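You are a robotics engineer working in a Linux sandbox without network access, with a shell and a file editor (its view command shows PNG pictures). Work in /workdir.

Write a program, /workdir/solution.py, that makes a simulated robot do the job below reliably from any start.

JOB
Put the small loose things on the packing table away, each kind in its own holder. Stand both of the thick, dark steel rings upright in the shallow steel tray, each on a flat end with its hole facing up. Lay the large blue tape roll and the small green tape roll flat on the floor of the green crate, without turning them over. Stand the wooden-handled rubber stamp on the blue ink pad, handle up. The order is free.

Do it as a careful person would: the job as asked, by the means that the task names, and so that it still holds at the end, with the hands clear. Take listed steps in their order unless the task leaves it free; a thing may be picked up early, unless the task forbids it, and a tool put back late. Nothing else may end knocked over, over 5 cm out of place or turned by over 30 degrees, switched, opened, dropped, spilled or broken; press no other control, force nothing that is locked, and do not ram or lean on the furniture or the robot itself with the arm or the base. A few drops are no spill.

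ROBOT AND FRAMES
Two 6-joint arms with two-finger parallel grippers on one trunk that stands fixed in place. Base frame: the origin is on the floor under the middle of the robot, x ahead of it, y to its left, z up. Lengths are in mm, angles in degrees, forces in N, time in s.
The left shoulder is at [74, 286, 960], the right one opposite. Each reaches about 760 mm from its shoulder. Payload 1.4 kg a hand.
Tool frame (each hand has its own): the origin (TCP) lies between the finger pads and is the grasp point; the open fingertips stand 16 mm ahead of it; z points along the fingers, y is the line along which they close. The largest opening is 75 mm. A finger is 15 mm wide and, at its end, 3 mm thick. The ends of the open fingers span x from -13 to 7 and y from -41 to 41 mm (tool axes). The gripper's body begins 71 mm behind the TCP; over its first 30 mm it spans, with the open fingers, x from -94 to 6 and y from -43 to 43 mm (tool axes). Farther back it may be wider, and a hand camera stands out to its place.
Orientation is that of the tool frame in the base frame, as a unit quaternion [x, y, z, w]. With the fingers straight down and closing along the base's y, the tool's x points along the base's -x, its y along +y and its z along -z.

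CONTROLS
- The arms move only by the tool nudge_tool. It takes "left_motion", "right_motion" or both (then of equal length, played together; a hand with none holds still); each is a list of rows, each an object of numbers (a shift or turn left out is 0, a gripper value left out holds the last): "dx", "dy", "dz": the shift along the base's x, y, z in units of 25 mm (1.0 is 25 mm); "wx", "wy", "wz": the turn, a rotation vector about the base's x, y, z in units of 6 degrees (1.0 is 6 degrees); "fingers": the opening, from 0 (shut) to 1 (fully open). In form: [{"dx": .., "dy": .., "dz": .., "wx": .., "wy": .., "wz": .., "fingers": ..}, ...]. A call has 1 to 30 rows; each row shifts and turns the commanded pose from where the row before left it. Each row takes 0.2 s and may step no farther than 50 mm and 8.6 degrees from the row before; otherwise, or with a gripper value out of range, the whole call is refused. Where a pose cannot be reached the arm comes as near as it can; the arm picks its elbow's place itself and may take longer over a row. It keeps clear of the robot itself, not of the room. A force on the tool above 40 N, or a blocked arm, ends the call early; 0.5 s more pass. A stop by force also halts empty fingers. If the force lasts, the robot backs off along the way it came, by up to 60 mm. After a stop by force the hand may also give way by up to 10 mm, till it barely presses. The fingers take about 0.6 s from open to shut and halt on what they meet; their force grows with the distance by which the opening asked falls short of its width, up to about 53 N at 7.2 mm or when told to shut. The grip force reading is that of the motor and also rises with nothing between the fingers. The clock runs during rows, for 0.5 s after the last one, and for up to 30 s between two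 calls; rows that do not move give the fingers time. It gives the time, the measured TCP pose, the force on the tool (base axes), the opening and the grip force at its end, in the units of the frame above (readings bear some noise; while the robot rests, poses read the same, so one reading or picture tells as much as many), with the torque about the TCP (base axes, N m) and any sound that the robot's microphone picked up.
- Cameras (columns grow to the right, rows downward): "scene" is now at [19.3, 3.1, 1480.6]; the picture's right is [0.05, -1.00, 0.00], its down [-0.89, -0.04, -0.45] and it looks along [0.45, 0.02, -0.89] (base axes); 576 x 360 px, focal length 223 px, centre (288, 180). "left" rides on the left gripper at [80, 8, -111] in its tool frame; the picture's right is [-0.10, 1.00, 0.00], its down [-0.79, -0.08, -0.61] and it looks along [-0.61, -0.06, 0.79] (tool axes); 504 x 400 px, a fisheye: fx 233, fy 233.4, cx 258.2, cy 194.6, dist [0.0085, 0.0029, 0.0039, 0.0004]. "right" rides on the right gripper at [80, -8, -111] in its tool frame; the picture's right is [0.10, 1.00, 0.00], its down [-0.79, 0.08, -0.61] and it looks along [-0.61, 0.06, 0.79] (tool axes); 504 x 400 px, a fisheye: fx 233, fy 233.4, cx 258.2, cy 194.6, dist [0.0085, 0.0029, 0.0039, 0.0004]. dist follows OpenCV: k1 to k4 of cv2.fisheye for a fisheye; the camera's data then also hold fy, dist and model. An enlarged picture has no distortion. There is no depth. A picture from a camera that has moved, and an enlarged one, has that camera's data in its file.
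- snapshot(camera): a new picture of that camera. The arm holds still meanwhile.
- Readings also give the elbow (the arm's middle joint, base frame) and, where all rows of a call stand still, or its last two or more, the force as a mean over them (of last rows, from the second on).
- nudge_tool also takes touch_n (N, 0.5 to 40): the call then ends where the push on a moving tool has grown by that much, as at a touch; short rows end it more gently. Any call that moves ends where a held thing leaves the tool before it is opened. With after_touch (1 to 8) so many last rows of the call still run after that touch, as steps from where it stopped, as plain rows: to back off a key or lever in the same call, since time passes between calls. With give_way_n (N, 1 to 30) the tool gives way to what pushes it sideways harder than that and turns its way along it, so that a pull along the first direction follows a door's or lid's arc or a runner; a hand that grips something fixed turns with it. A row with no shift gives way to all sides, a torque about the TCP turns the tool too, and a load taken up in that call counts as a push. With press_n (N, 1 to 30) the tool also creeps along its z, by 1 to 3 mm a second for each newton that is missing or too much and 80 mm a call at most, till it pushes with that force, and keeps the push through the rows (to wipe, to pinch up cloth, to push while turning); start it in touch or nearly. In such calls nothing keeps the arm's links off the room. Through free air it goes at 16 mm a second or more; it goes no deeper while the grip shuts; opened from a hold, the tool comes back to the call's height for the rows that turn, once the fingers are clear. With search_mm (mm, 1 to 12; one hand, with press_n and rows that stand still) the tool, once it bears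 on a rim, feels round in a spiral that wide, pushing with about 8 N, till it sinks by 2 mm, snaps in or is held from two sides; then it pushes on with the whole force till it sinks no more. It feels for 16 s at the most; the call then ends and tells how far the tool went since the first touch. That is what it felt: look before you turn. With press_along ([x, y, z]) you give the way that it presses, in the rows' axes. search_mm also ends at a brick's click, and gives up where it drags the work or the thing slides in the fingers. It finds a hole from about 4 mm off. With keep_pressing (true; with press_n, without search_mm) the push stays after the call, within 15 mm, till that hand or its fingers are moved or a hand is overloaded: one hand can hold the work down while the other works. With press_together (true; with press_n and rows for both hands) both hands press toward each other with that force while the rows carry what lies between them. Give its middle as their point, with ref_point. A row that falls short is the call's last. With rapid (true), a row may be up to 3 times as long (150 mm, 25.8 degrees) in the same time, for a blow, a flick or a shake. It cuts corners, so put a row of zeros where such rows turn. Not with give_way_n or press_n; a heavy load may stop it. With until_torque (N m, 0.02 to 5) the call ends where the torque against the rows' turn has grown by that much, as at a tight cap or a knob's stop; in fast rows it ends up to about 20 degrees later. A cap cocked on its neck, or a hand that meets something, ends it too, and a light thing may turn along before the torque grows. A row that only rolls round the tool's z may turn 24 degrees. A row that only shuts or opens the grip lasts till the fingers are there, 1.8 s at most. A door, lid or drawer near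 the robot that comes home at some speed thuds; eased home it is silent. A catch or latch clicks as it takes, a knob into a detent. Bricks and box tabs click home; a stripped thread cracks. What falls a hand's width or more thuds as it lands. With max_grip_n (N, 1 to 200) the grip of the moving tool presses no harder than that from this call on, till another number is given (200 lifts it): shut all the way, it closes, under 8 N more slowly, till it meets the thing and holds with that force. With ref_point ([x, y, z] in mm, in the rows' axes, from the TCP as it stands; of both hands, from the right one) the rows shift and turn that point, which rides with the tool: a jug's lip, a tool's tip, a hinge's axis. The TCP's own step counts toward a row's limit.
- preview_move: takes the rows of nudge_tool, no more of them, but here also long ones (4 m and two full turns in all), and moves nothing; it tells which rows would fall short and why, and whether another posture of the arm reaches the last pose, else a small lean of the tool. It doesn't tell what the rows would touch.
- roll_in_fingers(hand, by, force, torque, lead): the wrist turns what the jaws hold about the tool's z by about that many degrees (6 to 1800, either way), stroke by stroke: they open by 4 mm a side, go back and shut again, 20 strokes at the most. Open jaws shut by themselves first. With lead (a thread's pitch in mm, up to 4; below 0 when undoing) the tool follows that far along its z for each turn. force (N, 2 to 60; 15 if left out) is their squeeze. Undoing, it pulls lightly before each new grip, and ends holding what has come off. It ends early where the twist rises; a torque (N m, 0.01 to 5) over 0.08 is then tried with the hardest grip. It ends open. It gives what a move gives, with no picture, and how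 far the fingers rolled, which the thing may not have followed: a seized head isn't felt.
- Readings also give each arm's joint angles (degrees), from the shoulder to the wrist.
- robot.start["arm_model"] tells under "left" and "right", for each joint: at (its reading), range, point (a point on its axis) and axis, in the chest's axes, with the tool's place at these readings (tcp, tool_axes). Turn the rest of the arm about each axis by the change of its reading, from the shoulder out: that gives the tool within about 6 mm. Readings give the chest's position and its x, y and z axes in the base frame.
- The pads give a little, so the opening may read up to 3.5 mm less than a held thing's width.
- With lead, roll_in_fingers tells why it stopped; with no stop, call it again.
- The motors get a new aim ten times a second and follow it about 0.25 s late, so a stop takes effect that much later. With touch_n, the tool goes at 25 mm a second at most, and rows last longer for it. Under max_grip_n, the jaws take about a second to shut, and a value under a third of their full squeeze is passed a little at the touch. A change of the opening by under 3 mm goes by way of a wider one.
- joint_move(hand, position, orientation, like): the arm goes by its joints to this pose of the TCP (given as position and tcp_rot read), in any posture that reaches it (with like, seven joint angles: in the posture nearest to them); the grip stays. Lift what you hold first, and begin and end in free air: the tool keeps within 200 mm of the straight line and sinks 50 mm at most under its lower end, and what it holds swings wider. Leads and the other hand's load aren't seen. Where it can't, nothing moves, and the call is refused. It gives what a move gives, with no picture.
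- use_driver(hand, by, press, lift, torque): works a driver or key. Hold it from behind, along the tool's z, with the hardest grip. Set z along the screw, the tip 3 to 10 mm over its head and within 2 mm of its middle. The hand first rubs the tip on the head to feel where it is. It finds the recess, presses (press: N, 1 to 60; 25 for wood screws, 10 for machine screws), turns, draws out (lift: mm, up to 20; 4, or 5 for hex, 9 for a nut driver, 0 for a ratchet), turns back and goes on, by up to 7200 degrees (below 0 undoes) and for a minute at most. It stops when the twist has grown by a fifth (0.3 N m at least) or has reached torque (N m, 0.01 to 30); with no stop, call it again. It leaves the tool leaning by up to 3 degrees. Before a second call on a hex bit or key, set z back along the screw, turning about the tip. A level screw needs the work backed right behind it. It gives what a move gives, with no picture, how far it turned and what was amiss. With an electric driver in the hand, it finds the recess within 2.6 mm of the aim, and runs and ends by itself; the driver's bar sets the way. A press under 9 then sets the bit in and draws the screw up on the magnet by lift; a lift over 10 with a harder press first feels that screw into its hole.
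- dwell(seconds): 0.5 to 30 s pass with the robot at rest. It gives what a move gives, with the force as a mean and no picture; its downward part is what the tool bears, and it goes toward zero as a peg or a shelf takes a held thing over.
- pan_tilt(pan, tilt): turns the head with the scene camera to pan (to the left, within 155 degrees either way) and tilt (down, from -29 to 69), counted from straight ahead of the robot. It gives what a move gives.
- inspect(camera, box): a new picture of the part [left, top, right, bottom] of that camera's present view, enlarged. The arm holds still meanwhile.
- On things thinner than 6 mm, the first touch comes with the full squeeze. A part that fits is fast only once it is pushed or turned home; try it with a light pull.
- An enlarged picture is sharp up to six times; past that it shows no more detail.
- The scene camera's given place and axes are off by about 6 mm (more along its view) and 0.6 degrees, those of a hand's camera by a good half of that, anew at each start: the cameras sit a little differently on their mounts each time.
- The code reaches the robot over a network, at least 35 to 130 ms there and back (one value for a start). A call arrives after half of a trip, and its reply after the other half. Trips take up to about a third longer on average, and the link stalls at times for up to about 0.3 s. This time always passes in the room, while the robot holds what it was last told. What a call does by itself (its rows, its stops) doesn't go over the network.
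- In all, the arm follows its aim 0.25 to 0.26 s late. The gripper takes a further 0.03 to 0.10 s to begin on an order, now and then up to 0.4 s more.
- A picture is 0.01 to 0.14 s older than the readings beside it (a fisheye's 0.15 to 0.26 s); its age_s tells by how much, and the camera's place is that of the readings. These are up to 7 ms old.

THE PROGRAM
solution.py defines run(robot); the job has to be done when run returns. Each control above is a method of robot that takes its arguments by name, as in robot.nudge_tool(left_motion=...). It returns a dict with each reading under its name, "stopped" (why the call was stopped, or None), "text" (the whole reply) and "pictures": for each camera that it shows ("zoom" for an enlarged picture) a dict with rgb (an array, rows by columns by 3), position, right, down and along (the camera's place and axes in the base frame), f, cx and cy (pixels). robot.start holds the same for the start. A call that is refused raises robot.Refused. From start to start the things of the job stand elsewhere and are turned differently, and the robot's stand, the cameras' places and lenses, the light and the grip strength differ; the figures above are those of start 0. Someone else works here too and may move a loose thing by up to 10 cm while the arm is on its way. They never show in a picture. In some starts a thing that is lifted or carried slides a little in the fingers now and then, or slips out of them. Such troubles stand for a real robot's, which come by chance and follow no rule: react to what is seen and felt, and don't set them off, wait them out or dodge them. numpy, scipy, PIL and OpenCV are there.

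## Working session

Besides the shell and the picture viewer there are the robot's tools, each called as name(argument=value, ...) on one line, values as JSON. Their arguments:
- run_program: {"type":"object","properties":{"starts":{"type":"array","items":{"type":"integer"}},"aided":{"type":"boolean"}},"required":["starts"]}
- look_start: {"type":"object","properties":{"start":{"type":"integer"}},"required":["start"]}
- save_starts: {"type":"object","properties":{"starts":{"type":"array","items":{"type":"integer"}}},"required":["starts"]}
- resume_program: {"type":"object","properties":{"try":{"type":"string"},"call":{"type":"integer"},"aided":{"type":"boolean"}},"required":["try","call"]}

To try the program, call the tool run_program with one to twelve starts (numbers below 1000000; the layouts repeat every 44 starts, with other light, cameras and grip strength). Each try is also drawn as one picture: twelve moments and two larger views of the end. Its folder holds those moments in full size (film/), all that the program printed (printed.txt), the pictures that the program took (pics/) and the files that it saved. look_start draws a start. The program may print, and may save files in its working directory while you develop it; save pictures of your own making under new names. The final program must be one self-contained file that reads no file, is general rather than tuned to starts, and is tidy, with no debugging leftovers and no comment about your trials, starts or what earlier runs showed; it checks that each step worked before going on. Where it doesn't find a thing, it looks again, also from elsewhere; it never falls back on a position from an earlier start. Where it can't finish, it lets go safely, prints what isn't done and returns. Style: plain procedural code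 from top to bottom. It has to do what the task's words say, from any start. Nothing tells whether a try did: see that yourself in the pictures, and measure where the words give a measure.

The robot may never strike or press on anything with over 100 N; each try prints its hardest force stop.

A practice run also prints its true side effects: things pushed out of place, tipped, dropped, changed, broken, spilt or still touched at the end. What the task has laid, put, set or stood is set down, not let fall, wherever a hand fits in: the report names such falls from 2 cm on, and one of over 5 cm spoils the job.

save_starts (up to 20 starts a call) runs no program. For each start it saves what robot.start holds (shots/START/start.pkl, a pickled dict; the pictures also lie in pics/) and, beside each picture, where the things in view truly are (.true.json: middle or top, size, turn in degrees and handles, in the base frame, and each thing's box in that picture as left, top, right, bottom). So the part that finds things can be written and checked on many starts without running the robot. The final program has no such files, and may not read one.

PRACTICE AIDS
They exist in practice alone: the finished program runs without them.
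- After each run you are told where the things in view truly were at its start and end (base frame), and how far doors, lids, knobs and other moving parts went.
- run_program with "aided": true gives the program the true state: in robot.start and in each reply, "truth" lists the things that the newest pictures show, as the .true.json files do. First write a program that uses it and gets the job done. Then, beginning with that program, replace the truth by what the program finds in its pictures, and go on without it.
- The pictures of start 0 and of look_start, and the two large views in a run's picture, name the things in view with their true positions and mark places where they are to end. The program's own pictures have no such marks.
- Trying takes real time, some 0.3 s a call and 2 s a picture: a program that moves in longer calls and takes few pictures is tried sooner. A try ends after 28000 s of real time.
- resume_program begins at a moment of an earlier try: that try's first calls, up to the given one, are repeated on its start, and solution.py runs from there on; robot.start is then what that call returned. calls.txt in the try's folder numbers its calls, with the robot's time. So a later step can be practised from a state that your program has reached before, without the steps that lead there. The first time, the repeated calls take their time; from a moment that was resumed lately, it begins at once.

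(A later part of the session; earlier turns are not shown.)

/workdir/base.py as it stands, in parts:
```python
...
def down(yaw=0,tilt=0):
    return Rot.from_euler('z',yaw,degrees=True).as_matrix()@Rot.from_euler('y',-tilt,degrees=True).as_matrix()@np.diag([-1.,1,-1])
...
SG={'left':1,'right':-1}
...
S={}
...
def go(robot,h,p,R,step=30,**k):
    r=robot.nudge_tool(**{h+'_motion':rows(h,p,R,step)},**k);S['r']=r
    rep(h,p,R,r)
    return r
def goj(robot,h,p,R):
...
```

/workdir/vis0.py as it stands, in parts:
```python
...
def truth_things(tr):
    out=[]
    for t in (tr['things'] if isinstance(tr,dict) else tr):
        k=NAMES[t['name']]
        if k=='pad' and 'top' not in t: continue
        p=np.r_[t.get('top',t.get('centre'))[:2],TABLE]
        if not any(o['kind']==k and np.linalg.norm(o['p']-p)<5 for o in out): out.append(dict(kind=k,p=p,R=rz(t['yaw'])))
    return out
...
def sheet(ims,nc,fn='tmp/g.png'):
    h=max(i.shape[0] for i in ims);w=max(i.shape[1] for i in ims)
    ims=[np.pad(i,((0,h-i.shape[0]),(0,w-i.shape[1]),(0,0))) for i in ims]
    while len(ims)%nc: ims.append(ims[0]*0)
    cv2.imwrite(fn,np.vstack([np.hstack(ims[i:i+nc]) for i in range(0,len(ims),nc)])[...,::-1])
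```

```bash
cd /workdir; sed -i 's/^    print(h,.t.,r\[.t.\].*/    if S.get("verbose"): print(h,"t",r["t"],"err",pp-p,np.degrees(Rot.from_matrix(RR@R.T).as_rotvec()),r["stopped"],r[h+"_joint angles"],r[h+"_contact_force"])/' base.py; cp base.py solution.py; cat >> solution.py <<'E'
LOG=[]
def log(tag,r,cam):
    LOG.append(dict(tag=tag,pic=r['pictures'][cam],read={k:v for k,v in S['r'].items() if k not in('pictures','text','truth')},truth=r.get('truth')))
def park(robot,h): goj(robot,h,np.array([180,600*SG[h],1000]),down(68*SG[h],10))
def run(robot):
    S['r']=robot.start
    for h in SG: park(robot,h)
    S['r']=robot.pan_tilt(pan=0,tilt=54)
    r=robot.snapshot(camera='scene');log('head',r,'scene');c=r['pictures']['scene']
    f=c['f']
    for tag,u0 in (('L',-.85),('R',-.37)):
        box=[288+f*u0,180-f*.38,288+f*(u0+1.216),180+f*.38]
        log(tag,robot.inspect(camera='scene',box=[int(round(b)) for b in box]),'zoom')
    pickle.dump(LOG,open('log.pkl','wb'))
E
```

```text
(no output)
```

run_program(starts=[44,45,46,47,48,49,50,51,52,53,54,55], aided=true)

```text
start 44: the program ran to its end; ended at 9 s after 6 calls; force stops 0; side effects: none; picture: runs/007_start44/film.png
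truly, at the start (base frame, mm): steel bush middle [554.0, -372.0, 765.0], turned -2.0 degrees; steel tray top [669.0, -397.0, 753.0], turned 96.0 degrees; steel bush middle [424.0, -326.0, 765.0], turned 70.0 degrees; masking tape middle [428.0, -163.0, 762.0], turned -69.0 degrees; bright green crate top [686.0, -141.0, 759.0], turned 168.0 degrees; insulating tape middle [390.0, -43.0, 759.0], turned 171.0 degrees; rubber stamp middle [386.0, 107.0, 789.0], turned -153.0 degrees; ink pad top [686.0, 195.0, 764.0], turned 65.0 degrees; ink pad middle [653.0, 211.0, 758.0], turned 65.0 degrees; bright green crate middle [686.0, -141.0, 815.0], turned 168.0 degrees
truly, at the end (base frame, mm): steel bush middle [554.0, -372.0, 765.0], turned -2.0 degrees; steel tray top [669.0, -397.0, 753.0], turned 96.0 degrees; steel bush middle [424.0, -326.0, 765.0], turned 70.0 degrees; masking tape middle [428.0, -163.0, 762.0], turned -69.0 degrees; bright green crate top [686.0, -141.0, 759.0], turned 168.0 degrees; insulating tape middle [390.0, -43.0, 759.0], turned 171.0 degrees; rubber stamp middle [386.0, 107.0, 789.0], turned -153.0 degrees; ink pad top [686.0, 195.0, 764.0], turned 65.0 degrees

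start 45: the program ran to its end; ended at 9 s after 6 calls; force stops 0; side effects: none; picture: runs/007_start45/film.png
truly, at the start (base frame, mm): steel bush middle [404.0, -412.0, 765.0], turned 154.0 degrees; steel tray top [608.0, -397.0, 753.0], turned 4.0 degrees; steel bush middle [382.0, -316.0, 765.0], turned 172.0 degrees; masking tape middle [393.0, -176.0, 762.0], turned 8.0 degrees; insulating tape middle [393.0, -28.0, 759.0], turned -6.0 degrees; rubber stamp middle [466.0, 45.0, 789.0], turned 72.0 degrees; ink pad top [675.0, 210.0, 764.0], turned 73.0 degrees; bright green crate middle [670.0, -95.0, 815.0], turned 173.0 degrees
truly, at the end (base frame, mm): steel bush middle [404.0, -412.0, 765.0], turned 154.0 degrees; steel tray top [608.0, -397.0, 753.0], turned 4.0 degrees; steel bush middle [382.0, -316.0, 765.0], turned 172.0 degrees; masking tape middle [393.0, -176.0, 762.0], turned 8.0 degrees; bright green crate top [670.0, -95.0, 759.0], turned 173.0 degrees; insulating tape middle [393.0, -28.0, 759.0], turned -6.0 degrees; rubber stamp middle [466.0, 45.0, 789.0], turned 72.0 degrees; ink pad top [675.0, 210.0, 764.0], turned 73.0 degrees

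start 46: the program ran to its end; ended at 10 s after 6 calls; force stops 0; side effects: none; picture: runs/007_start46/film.png
truly, at the start (base frame, mm): steel bush middle [406.0, -426.0, 765.0], turned -162.0 degrees; steel tray top [552.0, -399.0, 753.0], turned 1.0 degrees; steel bush middle [327.0, -303.0, 765.0], turned 118.0 degrees; masking tape middle [361.0, -88.0, 762.0], turned 136.0 degrees; insulating tape middle [462.0, 51.0, 759.0], turned 20.0 degrees; rubber stamp middle [316.0, 150.0, 789.0], turned -123.0 degrees; ink pad top [571.0, 179.0, 764.0], turned 2.0 degrees; bright green crate middle [570.0, -170.0, 815.0], turned -90.0 degrees; ink pad middle [569.0, 215.0, 758.0], turned 2.0 degrees; steel tray middle [552.0, -399.0, 762.0], turned 1.0 degrees
truly, at the end (base frame, mm): steel bush middle [406.0, -426.0, 765.0], turned -162.0 degrees; steel tray top [552.0, -399.0, 753.0], turned 1.0 degrees; steel bush middle [327.0, -303.0, 765.0], turned 118.0 degrees; masking tape middle [361.0, -88.0, 762.0], turned 136.0 degrees; insulating tape middle [462.0, 51.0, 759.0], turned 20.0 degrees; rubber stamp middle [316.0, 150.0, 789.0], turned -123.0 degrees; ink pad top [571.0, 179.0, 764.0], turned 2.0 degrees

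start 47: the program ran to its end; ended at 8 s after 6 calls; force stops 0; side effects: none; picture: runs/007_start47/film.png
truly, at the start (base frame, mm): steel bush middle [392.0, -386.0, 765.0], turned -140.0 degrees; steel tray top [633.0, -416.0, 753.0], turned -164.0 degrees; steel bush middle [474.0, -391.0, 765.0], turned 106.0 degrees; masking tape middle [400.0, -181.0, 762.0], turned 81.0 degrees; insulating tape middle [427.0, 54.0, 759.0], turned -93.0 degrees; rubber stamp middle [394.0, 147.0, 789.0], turned 132.0 degrees; ink pad top [543.0, 163.0, 764.0], turned -132.0 degrees; ink pad middle [570.0, 139.0, 758.0], turned -132.0 degrees; bright green crate middle [615.0, -148.0, 815.0], turned -98.0 degrees
truly, at the end (base frame, mm): steel bush middle [392.0, -386.0, 765.0], turned -140.0 degrees; steel tray top [633.0, -416.0, 753.0], turned -164.0 degrees; steel bush middle [474.0, -391.0, 765.0], turned 106.0 degrees; masking tape middle [400.0, -181.0, 762.0], turned 81.0 degrees; insulating tape middle [427.0, 54.0, 759.0], turned -93.0 degrees; rubber stamp middle [394.0, 147.0, 789.0], turned 132.0 degrees; ink pad top [543.0, 163.0, 764.0], turned -132.0 degrees

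start 48: the program ran to its end; ended at 9 s after 6 calls; force stops 0; side effects: none; picture: runs/007_start48/film.png
truly, at the start (base frame, mm): steel bush middle [508.0, -336.0, 765.0], turned 104.0 degrees; steel tray top [695.0, -373.0, 753.0], turned -102.0 degrees; steel bush middle [557.0, -178.0, 765.0], turned -170.0 degrees; masking tape middle [450.0, -18.0, 762.0], turned -71.0 degrees; bright green crate top [753.0, -117.0, 759.0], turned 2.0 degrees; insulating tape middle [423.0, 151.0, 759.0], turned -88.0 degrees; rubber stamp middle [566.0, 168.0, 789.0], turned 33.0 degrees; ink pad top [779.0, 187.0, 764.0], turned 34.0 degrees
truly, at the end (base frame, mm): steel bush middle [508.0, -336.0, 765.0], turned 104.0 degrees; steel tray top [695.0, -373.0, 753.0], turned -102.0 degrees; steel bush middle [557.0, -178.0, 765.0], turned -170.0 degrees; masking tape middle [450.0, -18.0, 762.0], turned -71.0 degrees; bright green crate top [753.0, -117.0, 759.0], turned 2.0 degrees; insulating tape middle [423.0, 151.0, 759.0], turned -88.0 degrees; rubber stamp middle [566.0, 168.0, 789.0], turned 33.0 degrees; ink pad top [779.0, 187.0, 764.0], turned 34.0 degrees

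start 49: the program ran to its end; ended at 9 s after 6 calls; force stops 0; side effects: none; picture: runs/007_start49/film.png
truly, at the start (base frame, mm): steel bush middle [351.0, -396.0, 765.0], turned -43.0 degrees; steel tray top [563.0, -312.0, 753.0], turned -15.0 degrees; steel bush middle [356.0, -168.0, 765.0], turned 123.0 degrees; masking tape middle [390.0, -8.0, 762.0], turned -67.0 degrees; insulating tape middle [296.0, 144.0, 759.0], turned 138.0 degrees; rubber stamp middle [293.0, 370.0, 789.0], turned -13.0 degrees; ink pad top [564.0, 350.0, 764.0], turned 164.0 degrees; bright green crate middle [657.0, 21.0, 815.0], turned -123.0 degrees; ink pad middle [554.0, 315.0, 758.0], turned 164.0 degrees; steel tray middle [563.0, -312.0, 762.0], turned -15.0 degrees
truly, at the end (base frame, mm): steel bush middle [351.0, -396.0, 765.0], turned -43.0 degrees; steel tray top [563.0, -312.0, 753.0], turned -15.0 degrees; steel bush middle [356.0, -168.0, 765.0], turned 123.0 degrees; masking tape middle [390.0, -8.0, 762.0], turned -67.0 degrees; bright green crate top [657.0, 21.0, 759.0], turned -123.0 degrees; insulating tape middle [296.0, 144.0, 759.0], turned 138.0 degrees; rubber stamp middle [293.0, 370.0, 789.0], turned -13.0 degrees; ink pad top [564.0, 350.0, 764.0], turned 164.0 degrees

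start 50: the program ran to its end; ended at 8 s after 6 calls; force stops 0; side effects: none; picture: runs/007_start50/film.png
truly, at the start (base frame, mm): steel bush middle [420.0, -372.0, 765.0], turned 121.0 degrees; steel tray top [657.0, -285.0, 753.0], turned 19.0 degrees; steel bush middle [317.0, -194.0, 765.0], turned -83.0 degrees; masking tape middle [380.0, -31.0, 762.0], turned 164.0 degrees; bright green crate top [649.0, -12.0, 759.0], turned 161.0 degrees; insulating tape middle [364.0, 93.0, 759.0], turned -13.0 degrees; rubber stamp middle [427.0, 260.0, 789.0], turned 5.0 degrees; ink pad top [609.0, 242.0, 764.0], turned -80.0 degrees; bright green crate middle [649.0, -12.0, 815.0], turned 161.0 degrees; ink pad middle [645.0, 248.0, 758.0], turned -80.0 degrees
truly, at the end (base frame, mm): steel bush middle [420.0, -372.0, 765.0], turned 121.0 degrees; steel tray top [657.0, -285.0, 753.0], turned 19.0 degrees; steel bush middle [317.0, -194.0, 765.0], turned -83.0 degrees; masking tape middle [380.0, -31.0, 762.0], turned 164.0 degrees; bright green crate top [649.0, -12.0, 759.0], turned 161.0 degrees; insulating tape middle [364.0, 93.0, 759.0], turned -13.0 degrees; rubber stamp middle [427.0, 260.0, 789.0], turned 5.0 degrees; ink pad top [609.0, 242.0, 764.0], turned -80.0 degrees

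start 51: the program ran to its end; ended at 9 s after 6 calls; force stops 0; side effects: none; picture: runs/007_start51/film.png
truly, at the start (base frame, mm): steel bush middle [357.0, -347.0, 765.0], turned -135.0 degrees; steel tray top [529.0, -362.0, 753.0], turned -96.0 degrees; steel bush middle [329.0, -210.0, 765.0], turned -163.0 degrees; masking tape middle [358.0, -82.0, 762.0], turned 33.0 degrees; insulating tape middle [405.0, 76.0, 759.0], turned -171.0 degrees; rubber stamp middle [356.0, 153.0, 789.0], turned 147.0 degrees; ink pad top [466.0, 264.0, 764.0], turned 3.0 degrees; steel tray middle [529.0, -362.0, 762.0], turned -96.0 degrees; bright green crate middle [592.0, -62.0, 815.0], turned 104.0 degrees; ink pad middle [464.0, 300.0, 758.0], turned 3.0 degrees
truly, at the end (base frame, mm): steel bush middle [357.0, -347.0, 765.0], turned -135.0 degrees; steel tray top [529.0, -362.0, 753.0], turned -96.0 degrees; steel bush middle [329.0, -210.0, 765.0], turned -163.0 degrees; masking tape middle [358.0, -82.0, 762.0], turned 33.0 degrees; insulating tape middle [405.0, 76.0, 759.0], turned -171.0 degrees; rubber stamp middle [356.0, 153.0, 789.0], turned 147.0 degrees; ink pad top [466.0, 264.0, 764.0], turned 3.0 degrees

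start 52: the program ran to its end; ended at 10 s after 6 calls; force stops 0; side effects: none; picture: runs/007_start52/film.png
truly, at the start (base frame, mm): steel bush middle [354.0, -375.0, 765.0], turned 99.0 degrees; steel tray top [658.0, -315.0, 753.0], turned -159.0 degrees; steel bush middle [429.0, -255.0, 765.0], turned -14.0 degrees; masking tape middle [372.0, -43.0, 762.0], turned -170.0 degrees; bright green crate top [716.0, 48.0, 759.0], turned -5.0 degrees; insulating tape middle [478.0, 119.0, 759.0], turned 132.0 degrees; rubber stamp middle [356.0, 129.0, 789.0], turned 46.0 degrees; ink pad top [612.0, 303.0, 764.0], turned -39.0 degrees; ink pad middle [634.0, 332.0, 758.0], turned -39.0 degrees; bright green crate middle [716.0, 48.0, 815.0], turned -5.0 degrees
truly, at the end (base frame, mm): steel bush middle [354.0, -375.0, 765.0], turned 99.0 degrees; steel tray top [658.0, -315.0, 753.0], turned -159.0 degrees; steel bush middle [429.0, -255.0, 765.0], turned -14.0 degrees; masking tape middle [372.0, -43.0, 762.0], turned -170.0 degrees; bright green crate top [716.0, 48.0, 759.0], turned -5.0 degrees; insulating tape middle [478.0, 119.0, 759.0], turned 132.0 degrees; rubber stamp middle [356.0, 129.0, 789.0], turned 46.0 degrees; ink pad top [612.0, 303.0, 764.0], turned -39.0 degrees

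start 53: the program ran to its end; ended at 9 s after 6 calls; force stops 0; side effects: none; picture: runs/007_start53/film.png
truly, at the start (base frame, mm): steel bush middle [419.0, -415.0, 765.0], turned -27.0 degrees; steel bush middle [401.0, -278.0, 765.0], turned 42.0 degrees; masking tape middle [398.0, -121.0, 762.0], turned 153.0 degrees; insulating tape middle [420.0, 94.0, 759.0], turned -51.0 degrees; rubber stamp middle [387.0, 278.0, 789.0], turned 54.0 degrees; bright green crate middle [620.0, -93.0, 815.0], turned -90.0 degrees
truly, at the end (base frame, mm): steel bush middle [419.0, -415.0, 765.0], turned -27.0 degrees; steel tray top [645.0, -363.0, 753.0], turned -93.0 degrees; steel bush middle [401.0, -278.0, 765.0], turned 42.0 degrees; masking tape middle [398.0, -121.0, 762.0], turned 153.0 degrees; insulating tape middle [420.0, 94.0, 759.0], turned -51.0 degrees; rubber stamp middle [387.0, 278.0, 789.0], turned 54.0 degrees; ink pad top [732.0, 216.0, 764.0], turned 112.0 degrees

start 54: the program ran to its end; ended at 9 s after 6 calls; force stops 0; side effects: none; picture: runs/007_start54/film.png
truly, at the start (base frame, mm): steel bush middle [346.0, -386.0, 765.0], turned 46.0 degrees; steel tray top [549.0, -359.0, 753.0], turned 46.0 degrees; steel bush middle [386.0, -225.0, 765.0], turned 55.0 degrees; masking tape middle [350.0, -81.0, 762.0], turned -63.0 degrees; bright green crate top [654.0, -46.0, 759.0], turned -25.0 degrees; insulating tape middle [335.0, 53.0, 759.0], turned -9.0 degrees; rubber stamp middle [351.0, 203.0, 789.0], turned -151.0 degrees; ink pad top [518.0, 249.0, 764.0], turned 100.0 degrees; ink pad middle [482.0, 243.0, 758.0], turned 100.0 degrees; steel tray middle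 [549.0, -359.0, 762.0], turned 46.0 degrees; bright green crate middle [654.0, -46.0, 815.0], turned -25.0 degrees
truly, at the end (base frame, mm): steel bush middle [346.0, -386.0, 765.0], turned 46.0 degrees; steel tray top [549.0, -359.0, 753.0], turned 46.0 degrees; steel bush middle [386.0, -225.0, 765.0], turned 55.0 degrees; masking tape middle [350.0, -81.0, 762.0], turned -63.0 degrees; bright green crate top [654.0, -46.0, 759.0], turned -25.0 degrees; insulating tape middle [335.0, 53.0, 759.0], turned -9.0 degrees; rubber stamp middle [351.0, 203.0, 789.0], turned -151.0 degrees; ink pad top [518.0, 249.0, 764.0], turned 100.0 degrees

start 55: the program ran to its end; ended at 9 s after 6 calls; force stops 0; side effects: none; picture: runs/007_start55/film.png
truly, at the start (base frame, mm): steel bush middle [330.0, -207.0, 765.0], turned -78.0 degrees; steel tray top [639.0, -218.0, 753.0], turned -145.0 degrees; steel bush middle [435.0, -100.0, 765.0], turned 76.0 degrees; masking tape middle [348.0, 20.0, 762.0], turned -11.0 degrees; bright green crate top [616.0, 71.0, 759.0], turned 174.0 degrees; insulating tape middle [364.0, 152.0, 759.0], turned -16.0 degrees; rubber stamp middle [391.0, 243.0, 789.0], turned 67.0 degrees; ink pad top [562.0, 332.0, 764.0], turned 176.0 degrees; ink pad middle [559.0, 296.0, 758.0], turned 176.0 degrees; bright green crate middle [616.0, 71.0, 815.0], turned 174.0 degrees; steel tray middle [639.0, -218.0, 762.0], turned -145.0 degrees
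truly, at the end (base frame, mm): steel bush middle [330.0, -207.0, 765.0], turned -78.0 degrees; steel tray top [639.0, -218.0, 753.0], turned -145.0 degrees; steel bush middle [435.0, -100.0, 765.0], turned 76.0 degrees; masking tape middle [348.0, 20.0, 762.0], turned -11.0 degrees; bright green crate top [616.0, 71.0, 759.0], turned 174.0 degrees; insulating tape middle [364.0, 152.0, 759.0], turned -16.0 degrees; rubber stamp middle [391.0, 243.0, 789.0], turned 67.0 degrees; ink pad top [562.0, 332.0, 764.0], turned 176.0 degrees
```

```bash
cd /workdir; cat > lay.py <<'E'
import json,pickle,os,numpy as np
from vis0 import truth_things
def layout(s):
    tr=[]
    for c in ['scene','left','right']: tr+=json.load(open(f'/workdir/shots/{s}/pics/000_{c}.true.json'))['things']
    f=f'/workdir/runs/007_start{s+44}/log.pkl'
    if os.path.exists(f):
        t=pickle.load(open(f,'rb'))[0]['truth'];tr+=t['things'] if isinstance(t,dict) else t
    return truth_things(tr)
E
cat > plan0.py <<'E'
from base import *
from lay import layout
def ikv(h,p,R):
    s=SG[h]
    w=p-R@np.array([44,0,166.3])-[60,300*s,960.]
    a=np.arctan2(w[:,1],w[:,0]);c,sn=np.cos(a)[:,None],np.sin(a)[:,None]
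    M=R*[-1,1,-1];m0=c*M[:,0]+sn*M[:,1];m1=c*M[:,1]-sn*M[:,0];m2=M[:,2]
    pit=np.arctan2(m0[:,2],m2[:,2]);yw=-np.arcsin(np.clip(m1[:,2],-1,1));rl=np.arctan2(m1[:,0],m1[:,1])
    r=np.hypot(w[:,0],w[:,1])+74*np.sin(pit)-20;z=w[:,2]+74*np.cos(pit);l2=np.hypot(245,60)
    L=np.hypot(r,z);e=np.arccos(np.clip((L*L-264**2-l2*l2)/(2*264*l2),-1,1))
    q1=np.arctan2(r,z)-np.arctan2(l2*np.sin(e),264+l2*np.cos(e));q2=e+np.arctan2(60,245)
    q=np.degrees(np.stack([-s*a,q1,q2,pit-q1-q2+np.pi,np.pi/2+s*yw,s*rl],1))
    return q,264+l2-L,np.minimum(q-[-148,-88,2,-88,2,-118],[173,118,175,88,178,118]-q).min(1)
def handpts(h,o):
    P=[]
    for s in(1,-1):
        for z,x0,t in[(14,-7,3),(0,-20,8),(-19,-35,15),(-38,-50,22),(-56,-94,26),(-70,-94,26)]:
            P+=[[x,s*(o/2+t),z,0] for x in np.linspace(x0,7,2+(z<-30))]
    P+=[[x,y,z,0] for x in(-94,-44,6) for y in(-43,43) for z in(-72,-92)]
    P+=[[-44,0,z,30] for z in(-110,-135,-160,-185)]+[[-85,0,-105,16]]
    P+=[[x,0,-128,6] for x in(0,20,40,60)]+[[90,9*SG[h],-124,17]]
    return np.array(P,float)
def sd_box(P,half,z0,z1):
    d=np.concatenate([abs(P[...,:2])-half,abs(P[...,2:]-(z0+z1)/2)-(z1-z0)/2],-1)
    return np.linalg.norm(np.maximum(d,0),axis=-1)+np.minimum(d.max(-1),0)
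def sd_crate(P):
    wall=np.maximum((abs(P[...,:2])-[150,102.5]).max(-1),([132,84]-abs(P[...,:2])).min(-1));up=P[...,2]-130
    return np.hypot(np.maximum(wall,0),np.maximum(up,0))+np.minimum(np.maximum(wall,up),0)
if __name__=='__main__':
  for s in range(40):
    th=layout(s);c=[t for t in th if t['kind']=='crate'][0]
    line=f"{s} {c['p'][:2]} {np.degrees(np.arctan2(c['R'][1,0],c['R'][0,0]))%180:.0f}"
    for kind,r,offs,o in(('blue',56,(47,-47),30),('green',31,(0,),72)):
        best=None
        for h in SG:
            G=np.array(np.meshgrid(np.linspace(-1,1,15)*(132-r-6),np.linspace(-1,1,5)*(84-r-6),np.arange(-130,131,10),np.arange(-10,61,5),offs)).reshape(5,-1).T
            C=np.c_[G[:,:2],0*G[:,0]]@c['R'].T+c['p']+[0,0,9+(20 if r>40 else 16)]
            a=np.degrees(np.arctan2(c['p'][1]-300*SG[h],c['p'][0]-60))
            R=Rot.from_euler('ZY',np.c_[G[:,2]+a,-G[:,3]],degrees=True).as_matrix()*[-1,1,-1]
            p=C-R[:,:,1]*G[:,4:]
            q,sl,jm=ikv(h,p,R);q2,sl2,jm2=ikv(h,p+[0,0,140],R)
            k=(sl>6)&(jm>3)&(sl2>3)&(jm2>1)
            if not k.any(): continue
            H=handpts(h,o);P=p[k,None]+H[:,:3]@R[k].transpose(0,2,1)
            cl=(sd_crate((P-c['p'])@c['R'])-H[:,3]).min(1)
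            sc=np.minimum(cl,15)-abs(G[k,3])*.05;i=sc.argmax()
            if best is None or sc[i]>best[0]: best=(sc[i],h[0],round(cl[i]),G[k][i].astype(int).tolist())
        line+=f" | {kind} {best and best[1:]}"
    print(line)
E
time python3 plan0.py
```

```text
0 [ 686. -141.] 168 | blue ('r', 19, [-70, 11, 0, 60, -47]) | green ('r', 15, [-54, 0, -20, 60, 0])
1 [670. -95.] 173 | blue ('r', 19, [-60, -22, -30, 60, 47]) | green ('r', 16, [-54, 0, -20, 60, 0])
2 [ 570. -170.] 90 | blue ('r', 16, [-70, 22, 80, 40, -47]) | green ('r', 17, [-67, 0, 70, 40, 0])
3 [ 615. -148.] 82 | blue ('r', 16, [-70, -22, 40, 45, 47]) | green ('r', 15, [-67, 0, 60, 55, 0])
4 [ 753. -117.] 2 | blue ('r', -9, [-60, -22, -20, 45, 47]) | green ('r', -10, [-40, -47, 0, 50, 0])
5 [657.  21.] 57 | blue ('r', 1, [-40, -11, -10, 60, 47]) | green ('r', 2, [-13, 23, -10, 60, 0])
6 [649. -12.] 161 | blue ('r', 11, [-50, 22, -20, 60, -47]) | green ('l', 8, [-27, 23, -20, 60, 0])
7 [592. -62.] 104 | blue ('r', 17, [70, 22, 50, 50, 47]) | green ('l', 10, [-54, 0, -30, 60, 0])
8 [716.  48.] 175 | blue ('l', -6, [-60, -22, 20, 45, -47]) | green ('l', -8, [-67, 0, -10, 45, 0])
9 [620. -93.] 90 | blue ('r', 18, [-70, -22, 40, 50, 47]) | green ('r', 12, [-54, 0, 60, 60, 0])
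10 [654. -46.] 155 | blue ('r', 18, [59, -11, -20, 60, -47]) | green ('r', 8, [27, 23, -20, 60, 0])
11 [616.  71.] 174 | blue ('l', 18, [-70, -22, 0, 50, 47]) | green ('l', 16, [-67, 0, 10, 50, 0])
12 [602.  53.] 92 | blue ('l', 22, [70, -22, -40, 55, -47]) | green ('l', 10, [40, 23, -30, 60, 0])
13 [643.  -7.] 142 | blue ('l', 8, [49, 11, -20, 60, 47]) | green ('l', 6, [27, 23, 20, 60, 0])
14 [ 777. -107.] 2 | blue ('r', -17, [70, 0, 10, 55, 47]) | green ('r', -12, [95, -47, -10, 60, 0])
15 [736.   3.] 99 | blue ('l', -20, [-70, -11, 30, 55, -47]) | green ('l', -12, [-67, -47, 30, 60, 0])
16 [679. -41.] 0 | blue ('r', 6, [-40, 0, 10, 60, -47]) | green ('r', 5, [-27, -23, 0, 60, 0])
17 [ 698. -156.] 17 | blue ('r', 11, [49, -22, 30, 60, -47]) | green ('r', 9, [27, -23, -30, 60, 0])
18 [631.  50.] 90 | blue ('l', 22, [70, -22, -40, 60, -47]) | green ('l', 7, [27, 23, -30, 55, 0])
19 [641. -50.] 90 | blue ('r', 17, [-70, 0, 30, 60, 47]) | green ('r', 6, [-27, 23, 30, 55, 0])
20 [ 726. -132.] 175 | blue ('r', -3, [70, -11, -20, 40, 47]) | green ('r', -6, [67, 23, -20, 40, 0])
21 [616. -50.] 90 | blue ('r', 23, [-70, -22, 40, 55, 47]) | green ('r', 7, [-54, 23, 30, 55, 0])
22 [ 588. -154.] 105 | blue ('r', 16, [59, 22, 60, 45, 47]) | green ('r', 11, [-95, 0, -80, 60, 0])
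23 [570.  82.] 90 | blue ('l', 16, [70, -22, -40, 45, -47]) | green ('l', 16, [54, 0, -60, 45, 0])
24 [594.  53.] 1 | blue ('l', 17, [59, -22, 30, 45, -47]) | green ('l', 17, [54, 0, 20, 45, 0])
25 [694.  53.] 0 | blue ('l', 5, [-30, 11, -20, 60, 47]) | green ('l', 3, [-13, 23, -10, 60, 0])
26 [682.   3.] 169 | blue ('l', -5, [59, 0, 30, 40, -47]) | green ('l', -6, [67, -23, 10, 40, 0])
27 [655. -66.] 69 | blue ('r', 20, [-70, -22, 20, 60, 47]) | green ('r', 8, [-54, 23, 20, 60, 0])
28 [570.  69.] 90 | blue ('l', 16, [70, -22, -40, 45, -47]) | green ('l', 16, [54, 0, -60, 50, 0])
29 [ 595. -176.] 174 | blue ('r', 16, [-50, -22, -20, 35, 47]) | green ('r', 14, [54, -47, -110, -5, 0])
30 [727. -46.] 178 | blue ('r', -8, [59, 11, -20, 45, 47]) | green ('r', -9, [67, 23, 0, 45, 0])
31 [622. -15.] 174 | blue ('r', 19, [59, -22, -10, 55, -47]) | green ('l', 18, [54, 0, 20, 60, 0])
32 [ 625. -139.] 158 | blue ('r', 15, [-60, 22, -20, 45, -47]) | green ('r', 15, [-54, 0, -30, 45, 0])
33 [756. -36.] 7 | blue ('r', -18, [59, 0, 0, 55, 47]) | green ('l', -12, [95, -47, 30, 60, 0])
34 [597.  22.] 95 | blue ('l', 21, [-70, 22, -30, 50, -47]) | green ('l', 14, [-54, 0, -50, 60, 0])
35 [ 667. -216.] 11 | blue ('r', 18, [59, -22, 20, 50, -47]) | green ('r', 16, [54, 0, 0, 50, 0])
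36 [612.  67.] 84 | blue ('l', 19, [-70, 11, -40, 55, -47]) | green ('l', 10, [-67, -23, -40, 60, 0])
37 [570. -86.] 90 | blue ('r', 16, [-70, -22, 40, 45, 47]) | green ('r', 16, [-54, 0, 60, 45, 0])
38 [675.   5.] 24 | blue ('r', -5, [-60, 0, -20, 40, 47]) | green ('r', -6, [-67, 23, 0, 40, 0])
39 [575. -50.] 90 | blue ('r', 16, [-70, -22, 40, 45, 47]) | green ('r', 18, [-67, 0, 60, 55, 0])
real	0m12.665s
user	0m12.500s
sys	0m0.306s
```

```bash
cd /workdir; cat > plan1.py <<'E'
from plan0 import *
import sys
leans=eval(sys.argv[1])
for s in eval(sys.argv[2]):
    th=layout(s);c=[t for t in th if t['kind']=='crate'][0]
    line=f"{s} {c['p'][:2]} {np.degrees(np.arctan2(c['R'][1,0],c['R'][0,0]))%180:.0f}"
    for kind,r,offs,o in(('blue',56,(47,-47),30),('green',31,(0,),72)):
        best=None
        for h in SG:
          for lean in leans:
            G=np.array(np.meshgrid(np.linspace(-1,1,15)*(132-r-6),np.linspace(-1,1,5)*(84-r-6),np.arange(-180,180,10),np.arange(-45,61,5),offs)).reshape(5,-1).T
            C=np.c_[G[:,:2],0*G[:,0]]@c['R'].T+c['p']+[0,0,9+(20 if r>40 else 16)+r*abs(np.sin(np.radians(lean)))]
            a=np.degrees(np.arctan2(c['p'][1]-300*SG[h],c['p'][0]-60))
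            R=Rot.from_euler('ZXY',np.c_[G[:,2]+a,lean+0*G[:,2],-G[:,3]],degrees=True).as_matrix()*[-1,1,-1]
            p=C-R[:,:,1]*G[:,4:]
            q,sl,jm=ikv(h,p,R)
            k=(sl>3)&(jm>2)
            if not k.any(): continue
            H=handpts(h,o);P=p[k,None]+H[:,:3]@R[k].transpose(0,2,1)
            cl=(np.minimum(sd_crate((P-c['p'])@c['R']),np.where(H[:,2]<-50,P[...,2]-759,99))-H[:,3]).min(1)
            sc=np.minimum(cl,15)-abs(G[k,3])*.05-abs(lean)*.2;i=sc.argmax()
            if best is None or sc[i]>best[0]: best=(sc[i],h[0],round(cl[i]),G[k][i].astype(int).tolist(),lean)
        line+=f" | {kind} {best and best[1:]}"
    print(line)
E
time python3 plan1.py "[0]" "range(40)"; time python3 plan1.py "[-30,-20,-10,0,10,20,30]" "[4,5,8,14,15,20,26,30,33,38]"
```

```text
0 [ 686. -141.] 168 | blue ('r', 11, [-50, 22, 0, 50, -47], 0) | green ('r', 8, [-40, 0, -10, 50, 0], 0)
1 [670. -95.] 173 | blue ('r', 13, [-60, 22, 0, 50, -47], 0) | green ('r', 9, [-40, 0, -10, 50, 0], 0)
2 [ 570. -170.] 90 | blue ('r', 17, [-70, -22, -40, 0, 47], 0) | green ('r', 17, [-27, -47, -20, 0, 0], 0)
3 [ 615. -148.] 82 | blue ('r', 17, [-10, 22, -110, -10, 47], 0) | green ('r', 16, [-81, 0, 60, 45, 0], 0)
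4 [ 753. -117.] 2 | blue ('r', -4, [-60, 0, -30, 40, 47], 0) | green ('r', -6, [-67, -23, -10, 40, 0], 0)
5 [657.  21.] 57 | blue ('r', 0, [-40, -11, -10, 55, 47], 0) | green ('r', -3, [81, -23, 30, 30, 0], 0)
6 [649. -12.] 161 | blue ('l', 1, [70, 22, 20, 25, -47], 0) | green ('l', -2, [81, 0, 10, 25, 0], 0)
7 [592. -62.] 104 | blue ('r', 16, [59, 22, 50, 45, 47], 0) | green ('r', 7, [-13, 47, -10, 15, 0], 0)
8 [716.  48.] 175 | blue ('l', -2, [-70, -22, 20, 35, -47], 0) | green ('l', -6, [-95, 0, 0, 30, 0], 0)
9 [620. -93.] 90 | blue ('r', 17, [-70, -22, 40, 45, 47], 0) | green ('r', 10, [-54, 0, 60, 50, 0], 0)
10 [654. -46.] 155 | blue ('r', 6, [49, -22, -20, 50, -47], 0) | green ('r', 0, [27, 0, -30, 50, 0], 0)
11 [616.  71.] 174 | blue ('l', 16, [-60, -22, 10, 45, 47], 0) | green ('l', 16, [-67, 0, 10, 45, 0], 0)
12 [602.  53.] 92 | blue ('l', 15, [70, -22, -40, 45, -47], 0) | green ('l', 11, [54, 0, -50, 45, 0], 0)
13 [643.  -7.] 142 | blue ('l', 1, [-70, -22, 0, 25, -47], 0) | green ('l', 0, [-95, 0, -10, 20, 0], 0)
14 [ 777. -107.] 2 | blue ('r', -9, [59, 22, -20, 45, 47], 0) | green ('r', -11, [67, 47, 10, 45, 0], 0)
15 [736.   3.] 99 | blue ('l', -12, [-50, -22, 20, 50, -47], 0) | green ('l', -12, [-95, -23, 10, 45, 0], 0)
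16 [679. -41.] 0 | blue ('r', 0, [70, -22, -30, 30, 47], 0) | green ('r', -3, [81, 0, -20, 30, 0], 0)
17 [ 698. -156.] 17 | blue ('r', 1, [-70, -22, 0, 25, -47], 0) | green ('r', -2, [-81, 0, 0, 25, 0], 0)
18 [631.  50.] 90 | blue ('l', 10, [59, -11, -30, 50, -47], 0) | green ('l', 4, [40, 0, -40, 45, 0], 0)
19 [641. -50.] 90 | blue ('r', 10, [-60, -11, 30, 50, 47], 0) | green ('r', 3, [-40, 23, 30, 50, 0], 0)
20 [ 726. -132.] 175 | blue ('r', -2, [59, -22, -30, 35, 47], 0) | green ('r', -2, [81, 23, -20, 30, 0], 0)
21 [616. -50.] 90 | blue ('r', 14, [-70, -22, 40, 50, 47], 0) | green ('r', 9, [-67, 0, 50, 50, 0], 0)
22 [ 588. -154.] 105 | blue ('r', 16, [-10, -22, -90, 0, 47], 0) | green ('r', 15, [54, 0, 80, 35, 0], 0)
23 [570.  82.] 90 | blue ('l', 16, [-10, 22, 110, 0, -47], 0) | green ('l', 16, [13, 0, 110, -15, 0], 0)
24 [594.  53.] 1 | blue ('l', 15, [49, -22, 30, 35, -47], 0) | green ('l', 14, [-54, -47, 110, -10, 0], 0)
25 [694.  53.] 0 | blue ('l', 0, [-30, 11, -20, 55, 47], 0) | green ('l', -2, [81, 0, 20, 30, 0], 0)
26 [682.   3.] 169 | blue ('l', -1, [70, 11, 20, 30, -47], 0) | green ('l', -4, [81, 0, 10, 30, 0], 0)
27 [655. -66.] 69 | blue ('r', 14, [-60, -22, 20, 50, 47], 0) | green ('r', 7, [-40, 0, 30, 50, 0], 0)
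28 [570.  69.] 90 | blue ('l', 16, [-10, 22, 110, 0, -47], 0) | green ('l', 18, [54, 0, -60, 35, 0], 0)
29 [ 595. -176.] 174 | blue ('r', 15, [70, 22, 50, 5, 47], 0) | green ('r', 17, [27, -47, -110, 0, 0], 0)
30 [727. -46.] 178 | blue ('r', -4, [70, 11, 120, -40, -47], 0) | green ('r', -6, [67, 23, -20, 40, 0], 0)
31 [622. -15.] 174 | blue ('r', 14, [59, -22, -10, 50, -47], 0) | green ('r', 10, [40, 0, -20, 45, 0], 0)
32 [ 625. -139.] 158 | blue ('r', 17, [-30, -22, 120, -20, -47], 0) | green ('r', 16, [-54, 0, -30, 40, 0], 0)
33 [756. -36.] 7 | blue ('r', -10, [70, 11, -10, 45, 47], 0) | green ('r', -11, [67, 47, 0, 45, 0], 0)
34 [597.  22.] 95 | blue ('l', 15, [-30, -22, 120, -30, -47], 0) | green ('l', 10, [-40, 0, -40, 40, 0], 0)
35 [ 667. -216.] 11 | blue ('r', 16, [59, -22, 10, 45, -47], 0) | green ('r', 18, [54, 0, 0, 45, 0], 0)
36 [612.  67.] 84 | blue ('l', 14, [-70, 22, -50, 50, -47], 0) | green ('l', 10, [-54, 0, -60, 50, 0], 0)
37 [570. -86.] 90 | blue ('r', 16, [-20, 22, -110, 0, 47], 0) | green ('r', 17, [-13, 0, -110, -15, 0], 0)
38 [675.   5.] 24 | blue ('r', -1, [-70, 11, -10, 30, 47], 0) | green ('r', -2, [-81, 0, 0, 30, 0], 0)
39 [575. -50.] 90 | blue ('r', 17, [0, 22, -110, -5, 47], 0) | green ('r', 14, [-13, 0, -120, -15, 0], 0)
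4 [ 753. -117.] 2 | blue ('r', 15, [-70, -11, 60, 40, 47], -30) | green ('r', -6, [-67, -23, -10, 40, 0], 0)
5 [657.  21.] 57 | blue ('r', 16, [59, -22, 20, 30, 47], -20) | green ('r', 8, [27, -47, -60, 10, 0], 30)
8 [716.  48.] 175 | blue ('l', 16, [-70, 11, -60, 30, -47], 30) | green ('l', 1, [-40, 47, -60, 20, 0], 30)
14 [ 777. -107.] 2 | blue ('r', 8, [49, 11, 0, 55, -47], 30) | green ('r', -2, [95, 0, 120, -15, 0], -30)
15 [736.   3.] 99 | blue ('l', 8, [-60, 0, 20, 55, 47], -30) | green ('l', -5, [-95, -47, 120, -30, 0], -30)
20 [ 726. -132.] 175 | blue ('r', 15, [59, 11, -10, 35, -47], 20) | green ('r', 6, [27, 47, 70, 15, 0], -30)
26 [682.   3.] 169 | blue ('r', 15, [59, 22, -30, 35, -47], 20) | green ('l', 7, [27, -47, -70, 15, 0], 30)
30 [727. -46.] 178 | blue ('r', 16, [59, 11, 50, 40, 47], -30) | green ('r', -3, [95, 0, 10, 35, 0], 10)
33 [756. -36.] 7 | blue ('r', 8, [49, 0, -10, 50, -47], 30) | green ('r', -3, [95, 0, 120, -15, 0], -30)
38 [675.   5.] 24 | blue ('r', 14, [-60, 0, 0, 35, -47], 20) | green ('r', 7, [-13, -47, 110, -15, 0], -30)
real	0m28.037s
user	0m35.566s
sys	0m0.798s

real	0m39.928s
user	0m54.188s
sys	0m0.263s
```

```bash
cd /workdir; cp base.py solution.py; cat >> solution.py <<'E'
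def park(robot,h): goj(robot,h,np.array([180,600*SG[h],1000]),down(68*SG[h],10))
def run(robot):
    S['r']=robot.start;S['verbose']=1
    park(robot,'left')
    # layout 2: crate near rim at x = 467..485
    goj(robot,'right',np.array([450,-200,990]),down(0,30))
    goj(robot,'right',np.array([600,-170,940]),down(0,30))
    robot.snapshot(camera='right')
    for z in (890,860,845,830,815,800):
        r=go(robot,'right',np.array([612,-170,z]),down(0,30),step=5,touch_n=10)
        if r['stopped']: print(r['text'][:300]);break
    robot.snapshot(camera='right');robot.inspect(camera='scene',box=[200,20,400,150])
    go(robot,'right',np.array([600,-170,940]),down(0,30))
    goj(robot,'right',np.array([450,-200,990]),down(0,30))
    goj(robot,'right',np.array([300,-380,850]),down(0,10))
    for tn in (4,8):
      go(robot,'right',np.array([330,-385,800]),down(0,10))
      for z in (790,780,770,760,750,740):
        r=go(robot,'right',np.array([330,-385,z]),down(0,10),step=5,touch_n=tn)
        if r['stopped']: print(r['text'][:100]);break
      r=robot.dwell(seconds=1);print(r['right_position'],r['right_contact_force']);S['r']=r
E
```

```text
(no output)
```

run_program(starts=[2], aided=true)

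```text
start 2: the program ran to its end; ended at 29 s after 22 calls; force stops 0; side effects: none; picture: runs/008_start2/film.png
truly, at the start (base frame, mm): steel bush middle [406.0, -426.0, 765.0], turned -162.0 degrees; steel tray top [552.0, -399.0, 753.0], turned 1.0 degrees; steel bush middle [327.0, -303.0, 765.0], turned 118.0 degrees; masking tape middle [361.0, -88.0, 762.0], turned 136.0 degrees; insulating tape middle [462.0, 51.0, 759.0], turned 20.0 degrees; rubber stamp middle [316.0, 150.0, 789.0], turned -123.0 degrees; ink pad top [571.0, 179.0, 764.0], turned 2.0 degrees; bright green crate middle [570.0, -170.0, 815.0], turned -90.0 degrees; ink pad middle [569.0, 215.0, 758.0], turned 2.0 degrees; steel tray middle [552.0, -399.0, 762.0], turned 1.0 degrees
truly, at the end (base frame, mm): steel bush middle [406.0, -426.0, 765.0], turned -162.0 degrees; steel tray top [552.0, -399.0, 753.0], turned 1.0 degrees; steel bush middle [327.0, -303.0, 765.0], turned 118.0 degrees; masking tape middle [361.0, -88.0, 762.0], turned 136.0 degrees; insulating tape middle [462.0, 51.0, 759.0], turned 20.0 degrees; rubber stamp middle [316.0, 150.0, 789.0], turned -123.0 degrees; ink pad top [571.0, 179.0, 764.0], turned 2.0 degrees; steel tray middle [552.0, -399.0, 762.0], turned 1.0 degrees; bright green crate middle [570.0, -170.0, 815.0], turned -90.0 degrees
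 as far along as the tool got [14.9, 51.6, 0.0, 44.1, 55.6, 97.7, 13.0] [-5.6, -1.0, -1.8]
t: 9.7
left_position: [181.0, 601.8, 998.2]
left_tcp_rot: [-0.559, 0.825, 0.05, 0.069]
left_contact_force: [-0.4, 0.5, 0.6]
left_moment: [0.0, 0.0, -0.05]
left_opening: 74.9
left_gripper_force: 0.1
left_joint angles: [-68.0, 12.3, 0.0, 85.8, 72.0, 90.4, 0.2]
left_elbow: [89.0, 371.0, 1218.0]
right_p
right t 10.6 err [1.3 1.2 5.4] [ 0.2 -0.7  0.1] None [14.8, 51.7, 0.0, 40.4, 58.0, 97.2, 12.8] [-10.4, -2.0, -2.3]
right t 12.4 err [-1.3 -1.5 -6.1] [-0.1  1.5  0.6] None [15.8, 12.1, 0.0, 92.0, 48.3, 97.3, 13.4] [5.1, 0.7, 1.8]
right t 14.8 err [ 1.4 -1.4 -0.6] [-0.1 -0.2 -0.5] None [-17.6, 4.1, 0.0, 130.5, 35.6, 87.1, -16.9] [2.6, 0.0, -1.2]
right t 15.7 err [-2.5 -0.3  3.9] [0. 0. 0.] None [-16.8, 15.9, 0.0, 128.9, 25.7, 87.2, -16.6] [-3.0, 1.6, 1.2]
right t 16.9 err [ 3.5 -0.9  0.7] [-0.2 -0.6  0.2] None [-16.6, 18.7, 0.0, 129.1, 22.1, 87.2, -16.5] [-2.7, -0.3, 2.6]
right t 18.1 err [ 0.3  0.2 -1.4] [ 0.   0.  -0.3] None [-16.6, 20.5, 0.0, 130.2, 19.6, 87.2, -16.1] [2.3, -1.3, 1.1]
right t 19.0 err [0.4 0.3 0.7] [ 0.   0.  -0.1] None [-16.6, 21.9, 0.0, 130.5, 17.9, 87.2, -16.2] [0.0, 0.5, 2.3]
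right t 20.2 err [ 0.7 -0.1  8.1] [ 0.   0.  -0.2] stopped in row 3 (right hand): the force on the tool changed by as much as was asked; the commanded pose now lies on the row's line, as far along as the tool got [-16.6, 22.5, 0.0, 130.7, 17.2, 87.2, -16.2] [-0.1, 0.3, 0.3]
t: 20.2
left_position: [181.0, 601.8, 998.2]
left_tcp_rot: [-0.559, 0.825, 0.05, 0.069]
left_contact
[330.7, -385.1, 768.1] [-0.8, 0.0, 0.4]
right t 22.7 err [-3.8  1.4 -3.1] [ 0.2  0.6 -0.2] None [-16.6, 17.2, 0.0, 129.2, 24.6, 87.2, -16.2] [1.0, -1.0, -3.1]
right t 23.7 err [ 3.1 -0.5  4.1] [-0.2 -0.7  0.1] None [-16.5, 17.8, 0.0, 129.2, 22.6, 87.2, -16.4] [-1.0, -0.1, 1.8]
right t 24.8 err [ 1.1 -0.4  0.1] [-0.  -0.4  0.1] None [-16.7, 20.1, 0.0, 130.3, 19.6, 87.1, -16.6] [-2.0, 0.8, 1.5]
right t 26.0 err [ 0.4 -0.9  0.6] [0.1 0.1 0. ] None [-16.8, 22.2, 0.0, 130.3, 18.1, 87.1, -16.5] [-0.7, 0.9, 1.8]
right t 27.4 err [ 0.4 -0.5  8. ] [0.1 0.1 0. ] stopped in row 3 (right hand): the force on the tool changed by as much as was asked; the commanded pose now lies on the row's line, as far along as the tool got [-16.7, 22.6, 0.0, 130.4, 17.6, 87.1, -16.5] [0.3, 0.5, 1.1]
t: 27.4
left_position: [181.0, 601.8, 998.2]
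left_tcp_rot: [-0.559, 0.825, 0.05, 0.069]
left_contact
[330.3, -385.4, 767.9] [-0.1, 0.3, 1.6]
```

```bash
cd /workdir/runs/008_start2; head -8 printed.txt | cut -c1-330; ls pics; cd ../..; python3 -c "
import cv2,glob,numpy as np
from vis0 import sheet
f=sorted(glob.glob('runs/008_start2/pics/*.png'))[3:]
sheet([(255*(cv2.imread(x)[...,::-1]/255)**.7).astype('u1') for x in f],3)"
```

```text
left t 4.8 err [ 0.9  1.8 -1.7] [-0.1  0.4  0.3] None [-68.0, 12.3, 0.0, 85.8, 72.0, 90.3, 0.2] [1.0, 0.8, 0.5]
right t 6.3 err [1.7 0.1 4.8] [ 0.2 -0.5  0.1] None [16.1, 11.1, 0.0, 91.4, 48.0, 97.8, 14.0] [-0.8, -0.8, 0.7]
right t 8.1 err [-3.4  0.9  0.1] [-0.1 -0.5 -0.3] None [15.0, 49.8, 0.0, 44.9, 55.7, 97.7, 13.1] [-8.6, -1.8, -2.4]
right t 9.7 err [-13.    0.1  38.6] [-0.4  0.3 -0.2] stopped in row 5 (right hand): the force on the tool changed by as much as was asked; the commanded pose now lies on the row's line, as far along as the tool got [14.9, 51.6, 0.0, 44.1, 55.6, 97.7, 13.0] [-5.6, -1.0, -1.8]
t: 9.7
left_position: [181.0, 601.8, 998.2]
left_tcp_rot: [-0.559, 0.825, 0.05, 0.069]
left_contact_force: [-0.4, 0.5, 0.6]
000_left.json
000_left.png
000_right.json
000_right.png
000_scene.json
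000_scene.png
005_right.json
005_right.png
007_right.json
007_right.png
008_zoom.json
008_zoom.png
```

View /workdir/tmp/g.png

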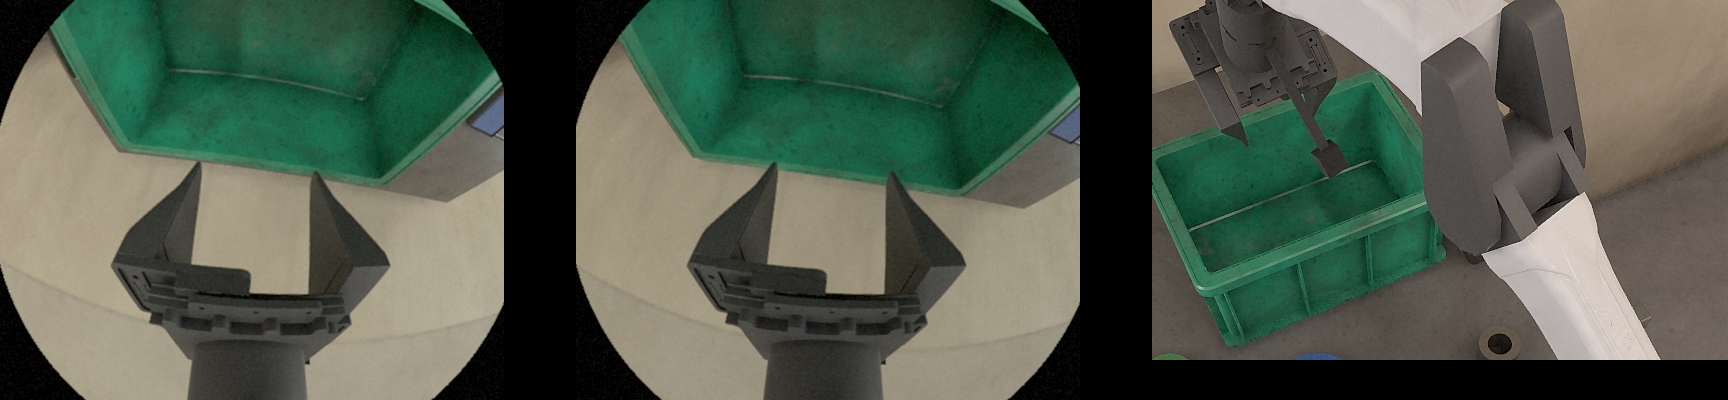

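```bash
cd /workdir; cp base.py solution.py; cat >> solution.py <<'E'
def park(robot,h): goj(robot,h,np.array([180,600*SG[h],1000]),down(68*SG[h],10))
def steps(robot,n,dz,dx=0):
    for i in range(n):
        r=robot.nudge_tool(right_motion=[{'dz':dz/25,'dx':dx/25},{},{}]);S['r']=r
        print(r['right_position'],r['right_contact_force'],r['right_moment'],r['stopped'])
def run(robot):
    S['r']=robot.start
    park(robot,'left')
    goj(robot,'right',np.array([450,-200,990]),down(0,30))
    goj(robot,'right',np.array([612,-170,900]),down(0,30))
    go(robot,'right',np.array([612,-170,860]),down(0,30))
    steps(robot,9,-5)
    robot.snapshot(camera='right');robot.inspect(camera='scene',box=[230,50,380,150])
    steps(robot,5,5)
    go(robot,'right',np.array([600,-170,940]),down(0,30))
    goj(robot,'right',np.array([450,-200,990]),down(0,30))
    goj(robot,'right',np.array([300,-380,850]),down(0,10))
    go(robot,'right',np.array([330,-385,785]),down(0,10))
    print('table')
    steps(robot,8,-4)
    steps(robot,6,4)
    print('x')
    steps(robot,5,0,1);steps(robot,5,0,-1)
E
```

```text
(no output)
```

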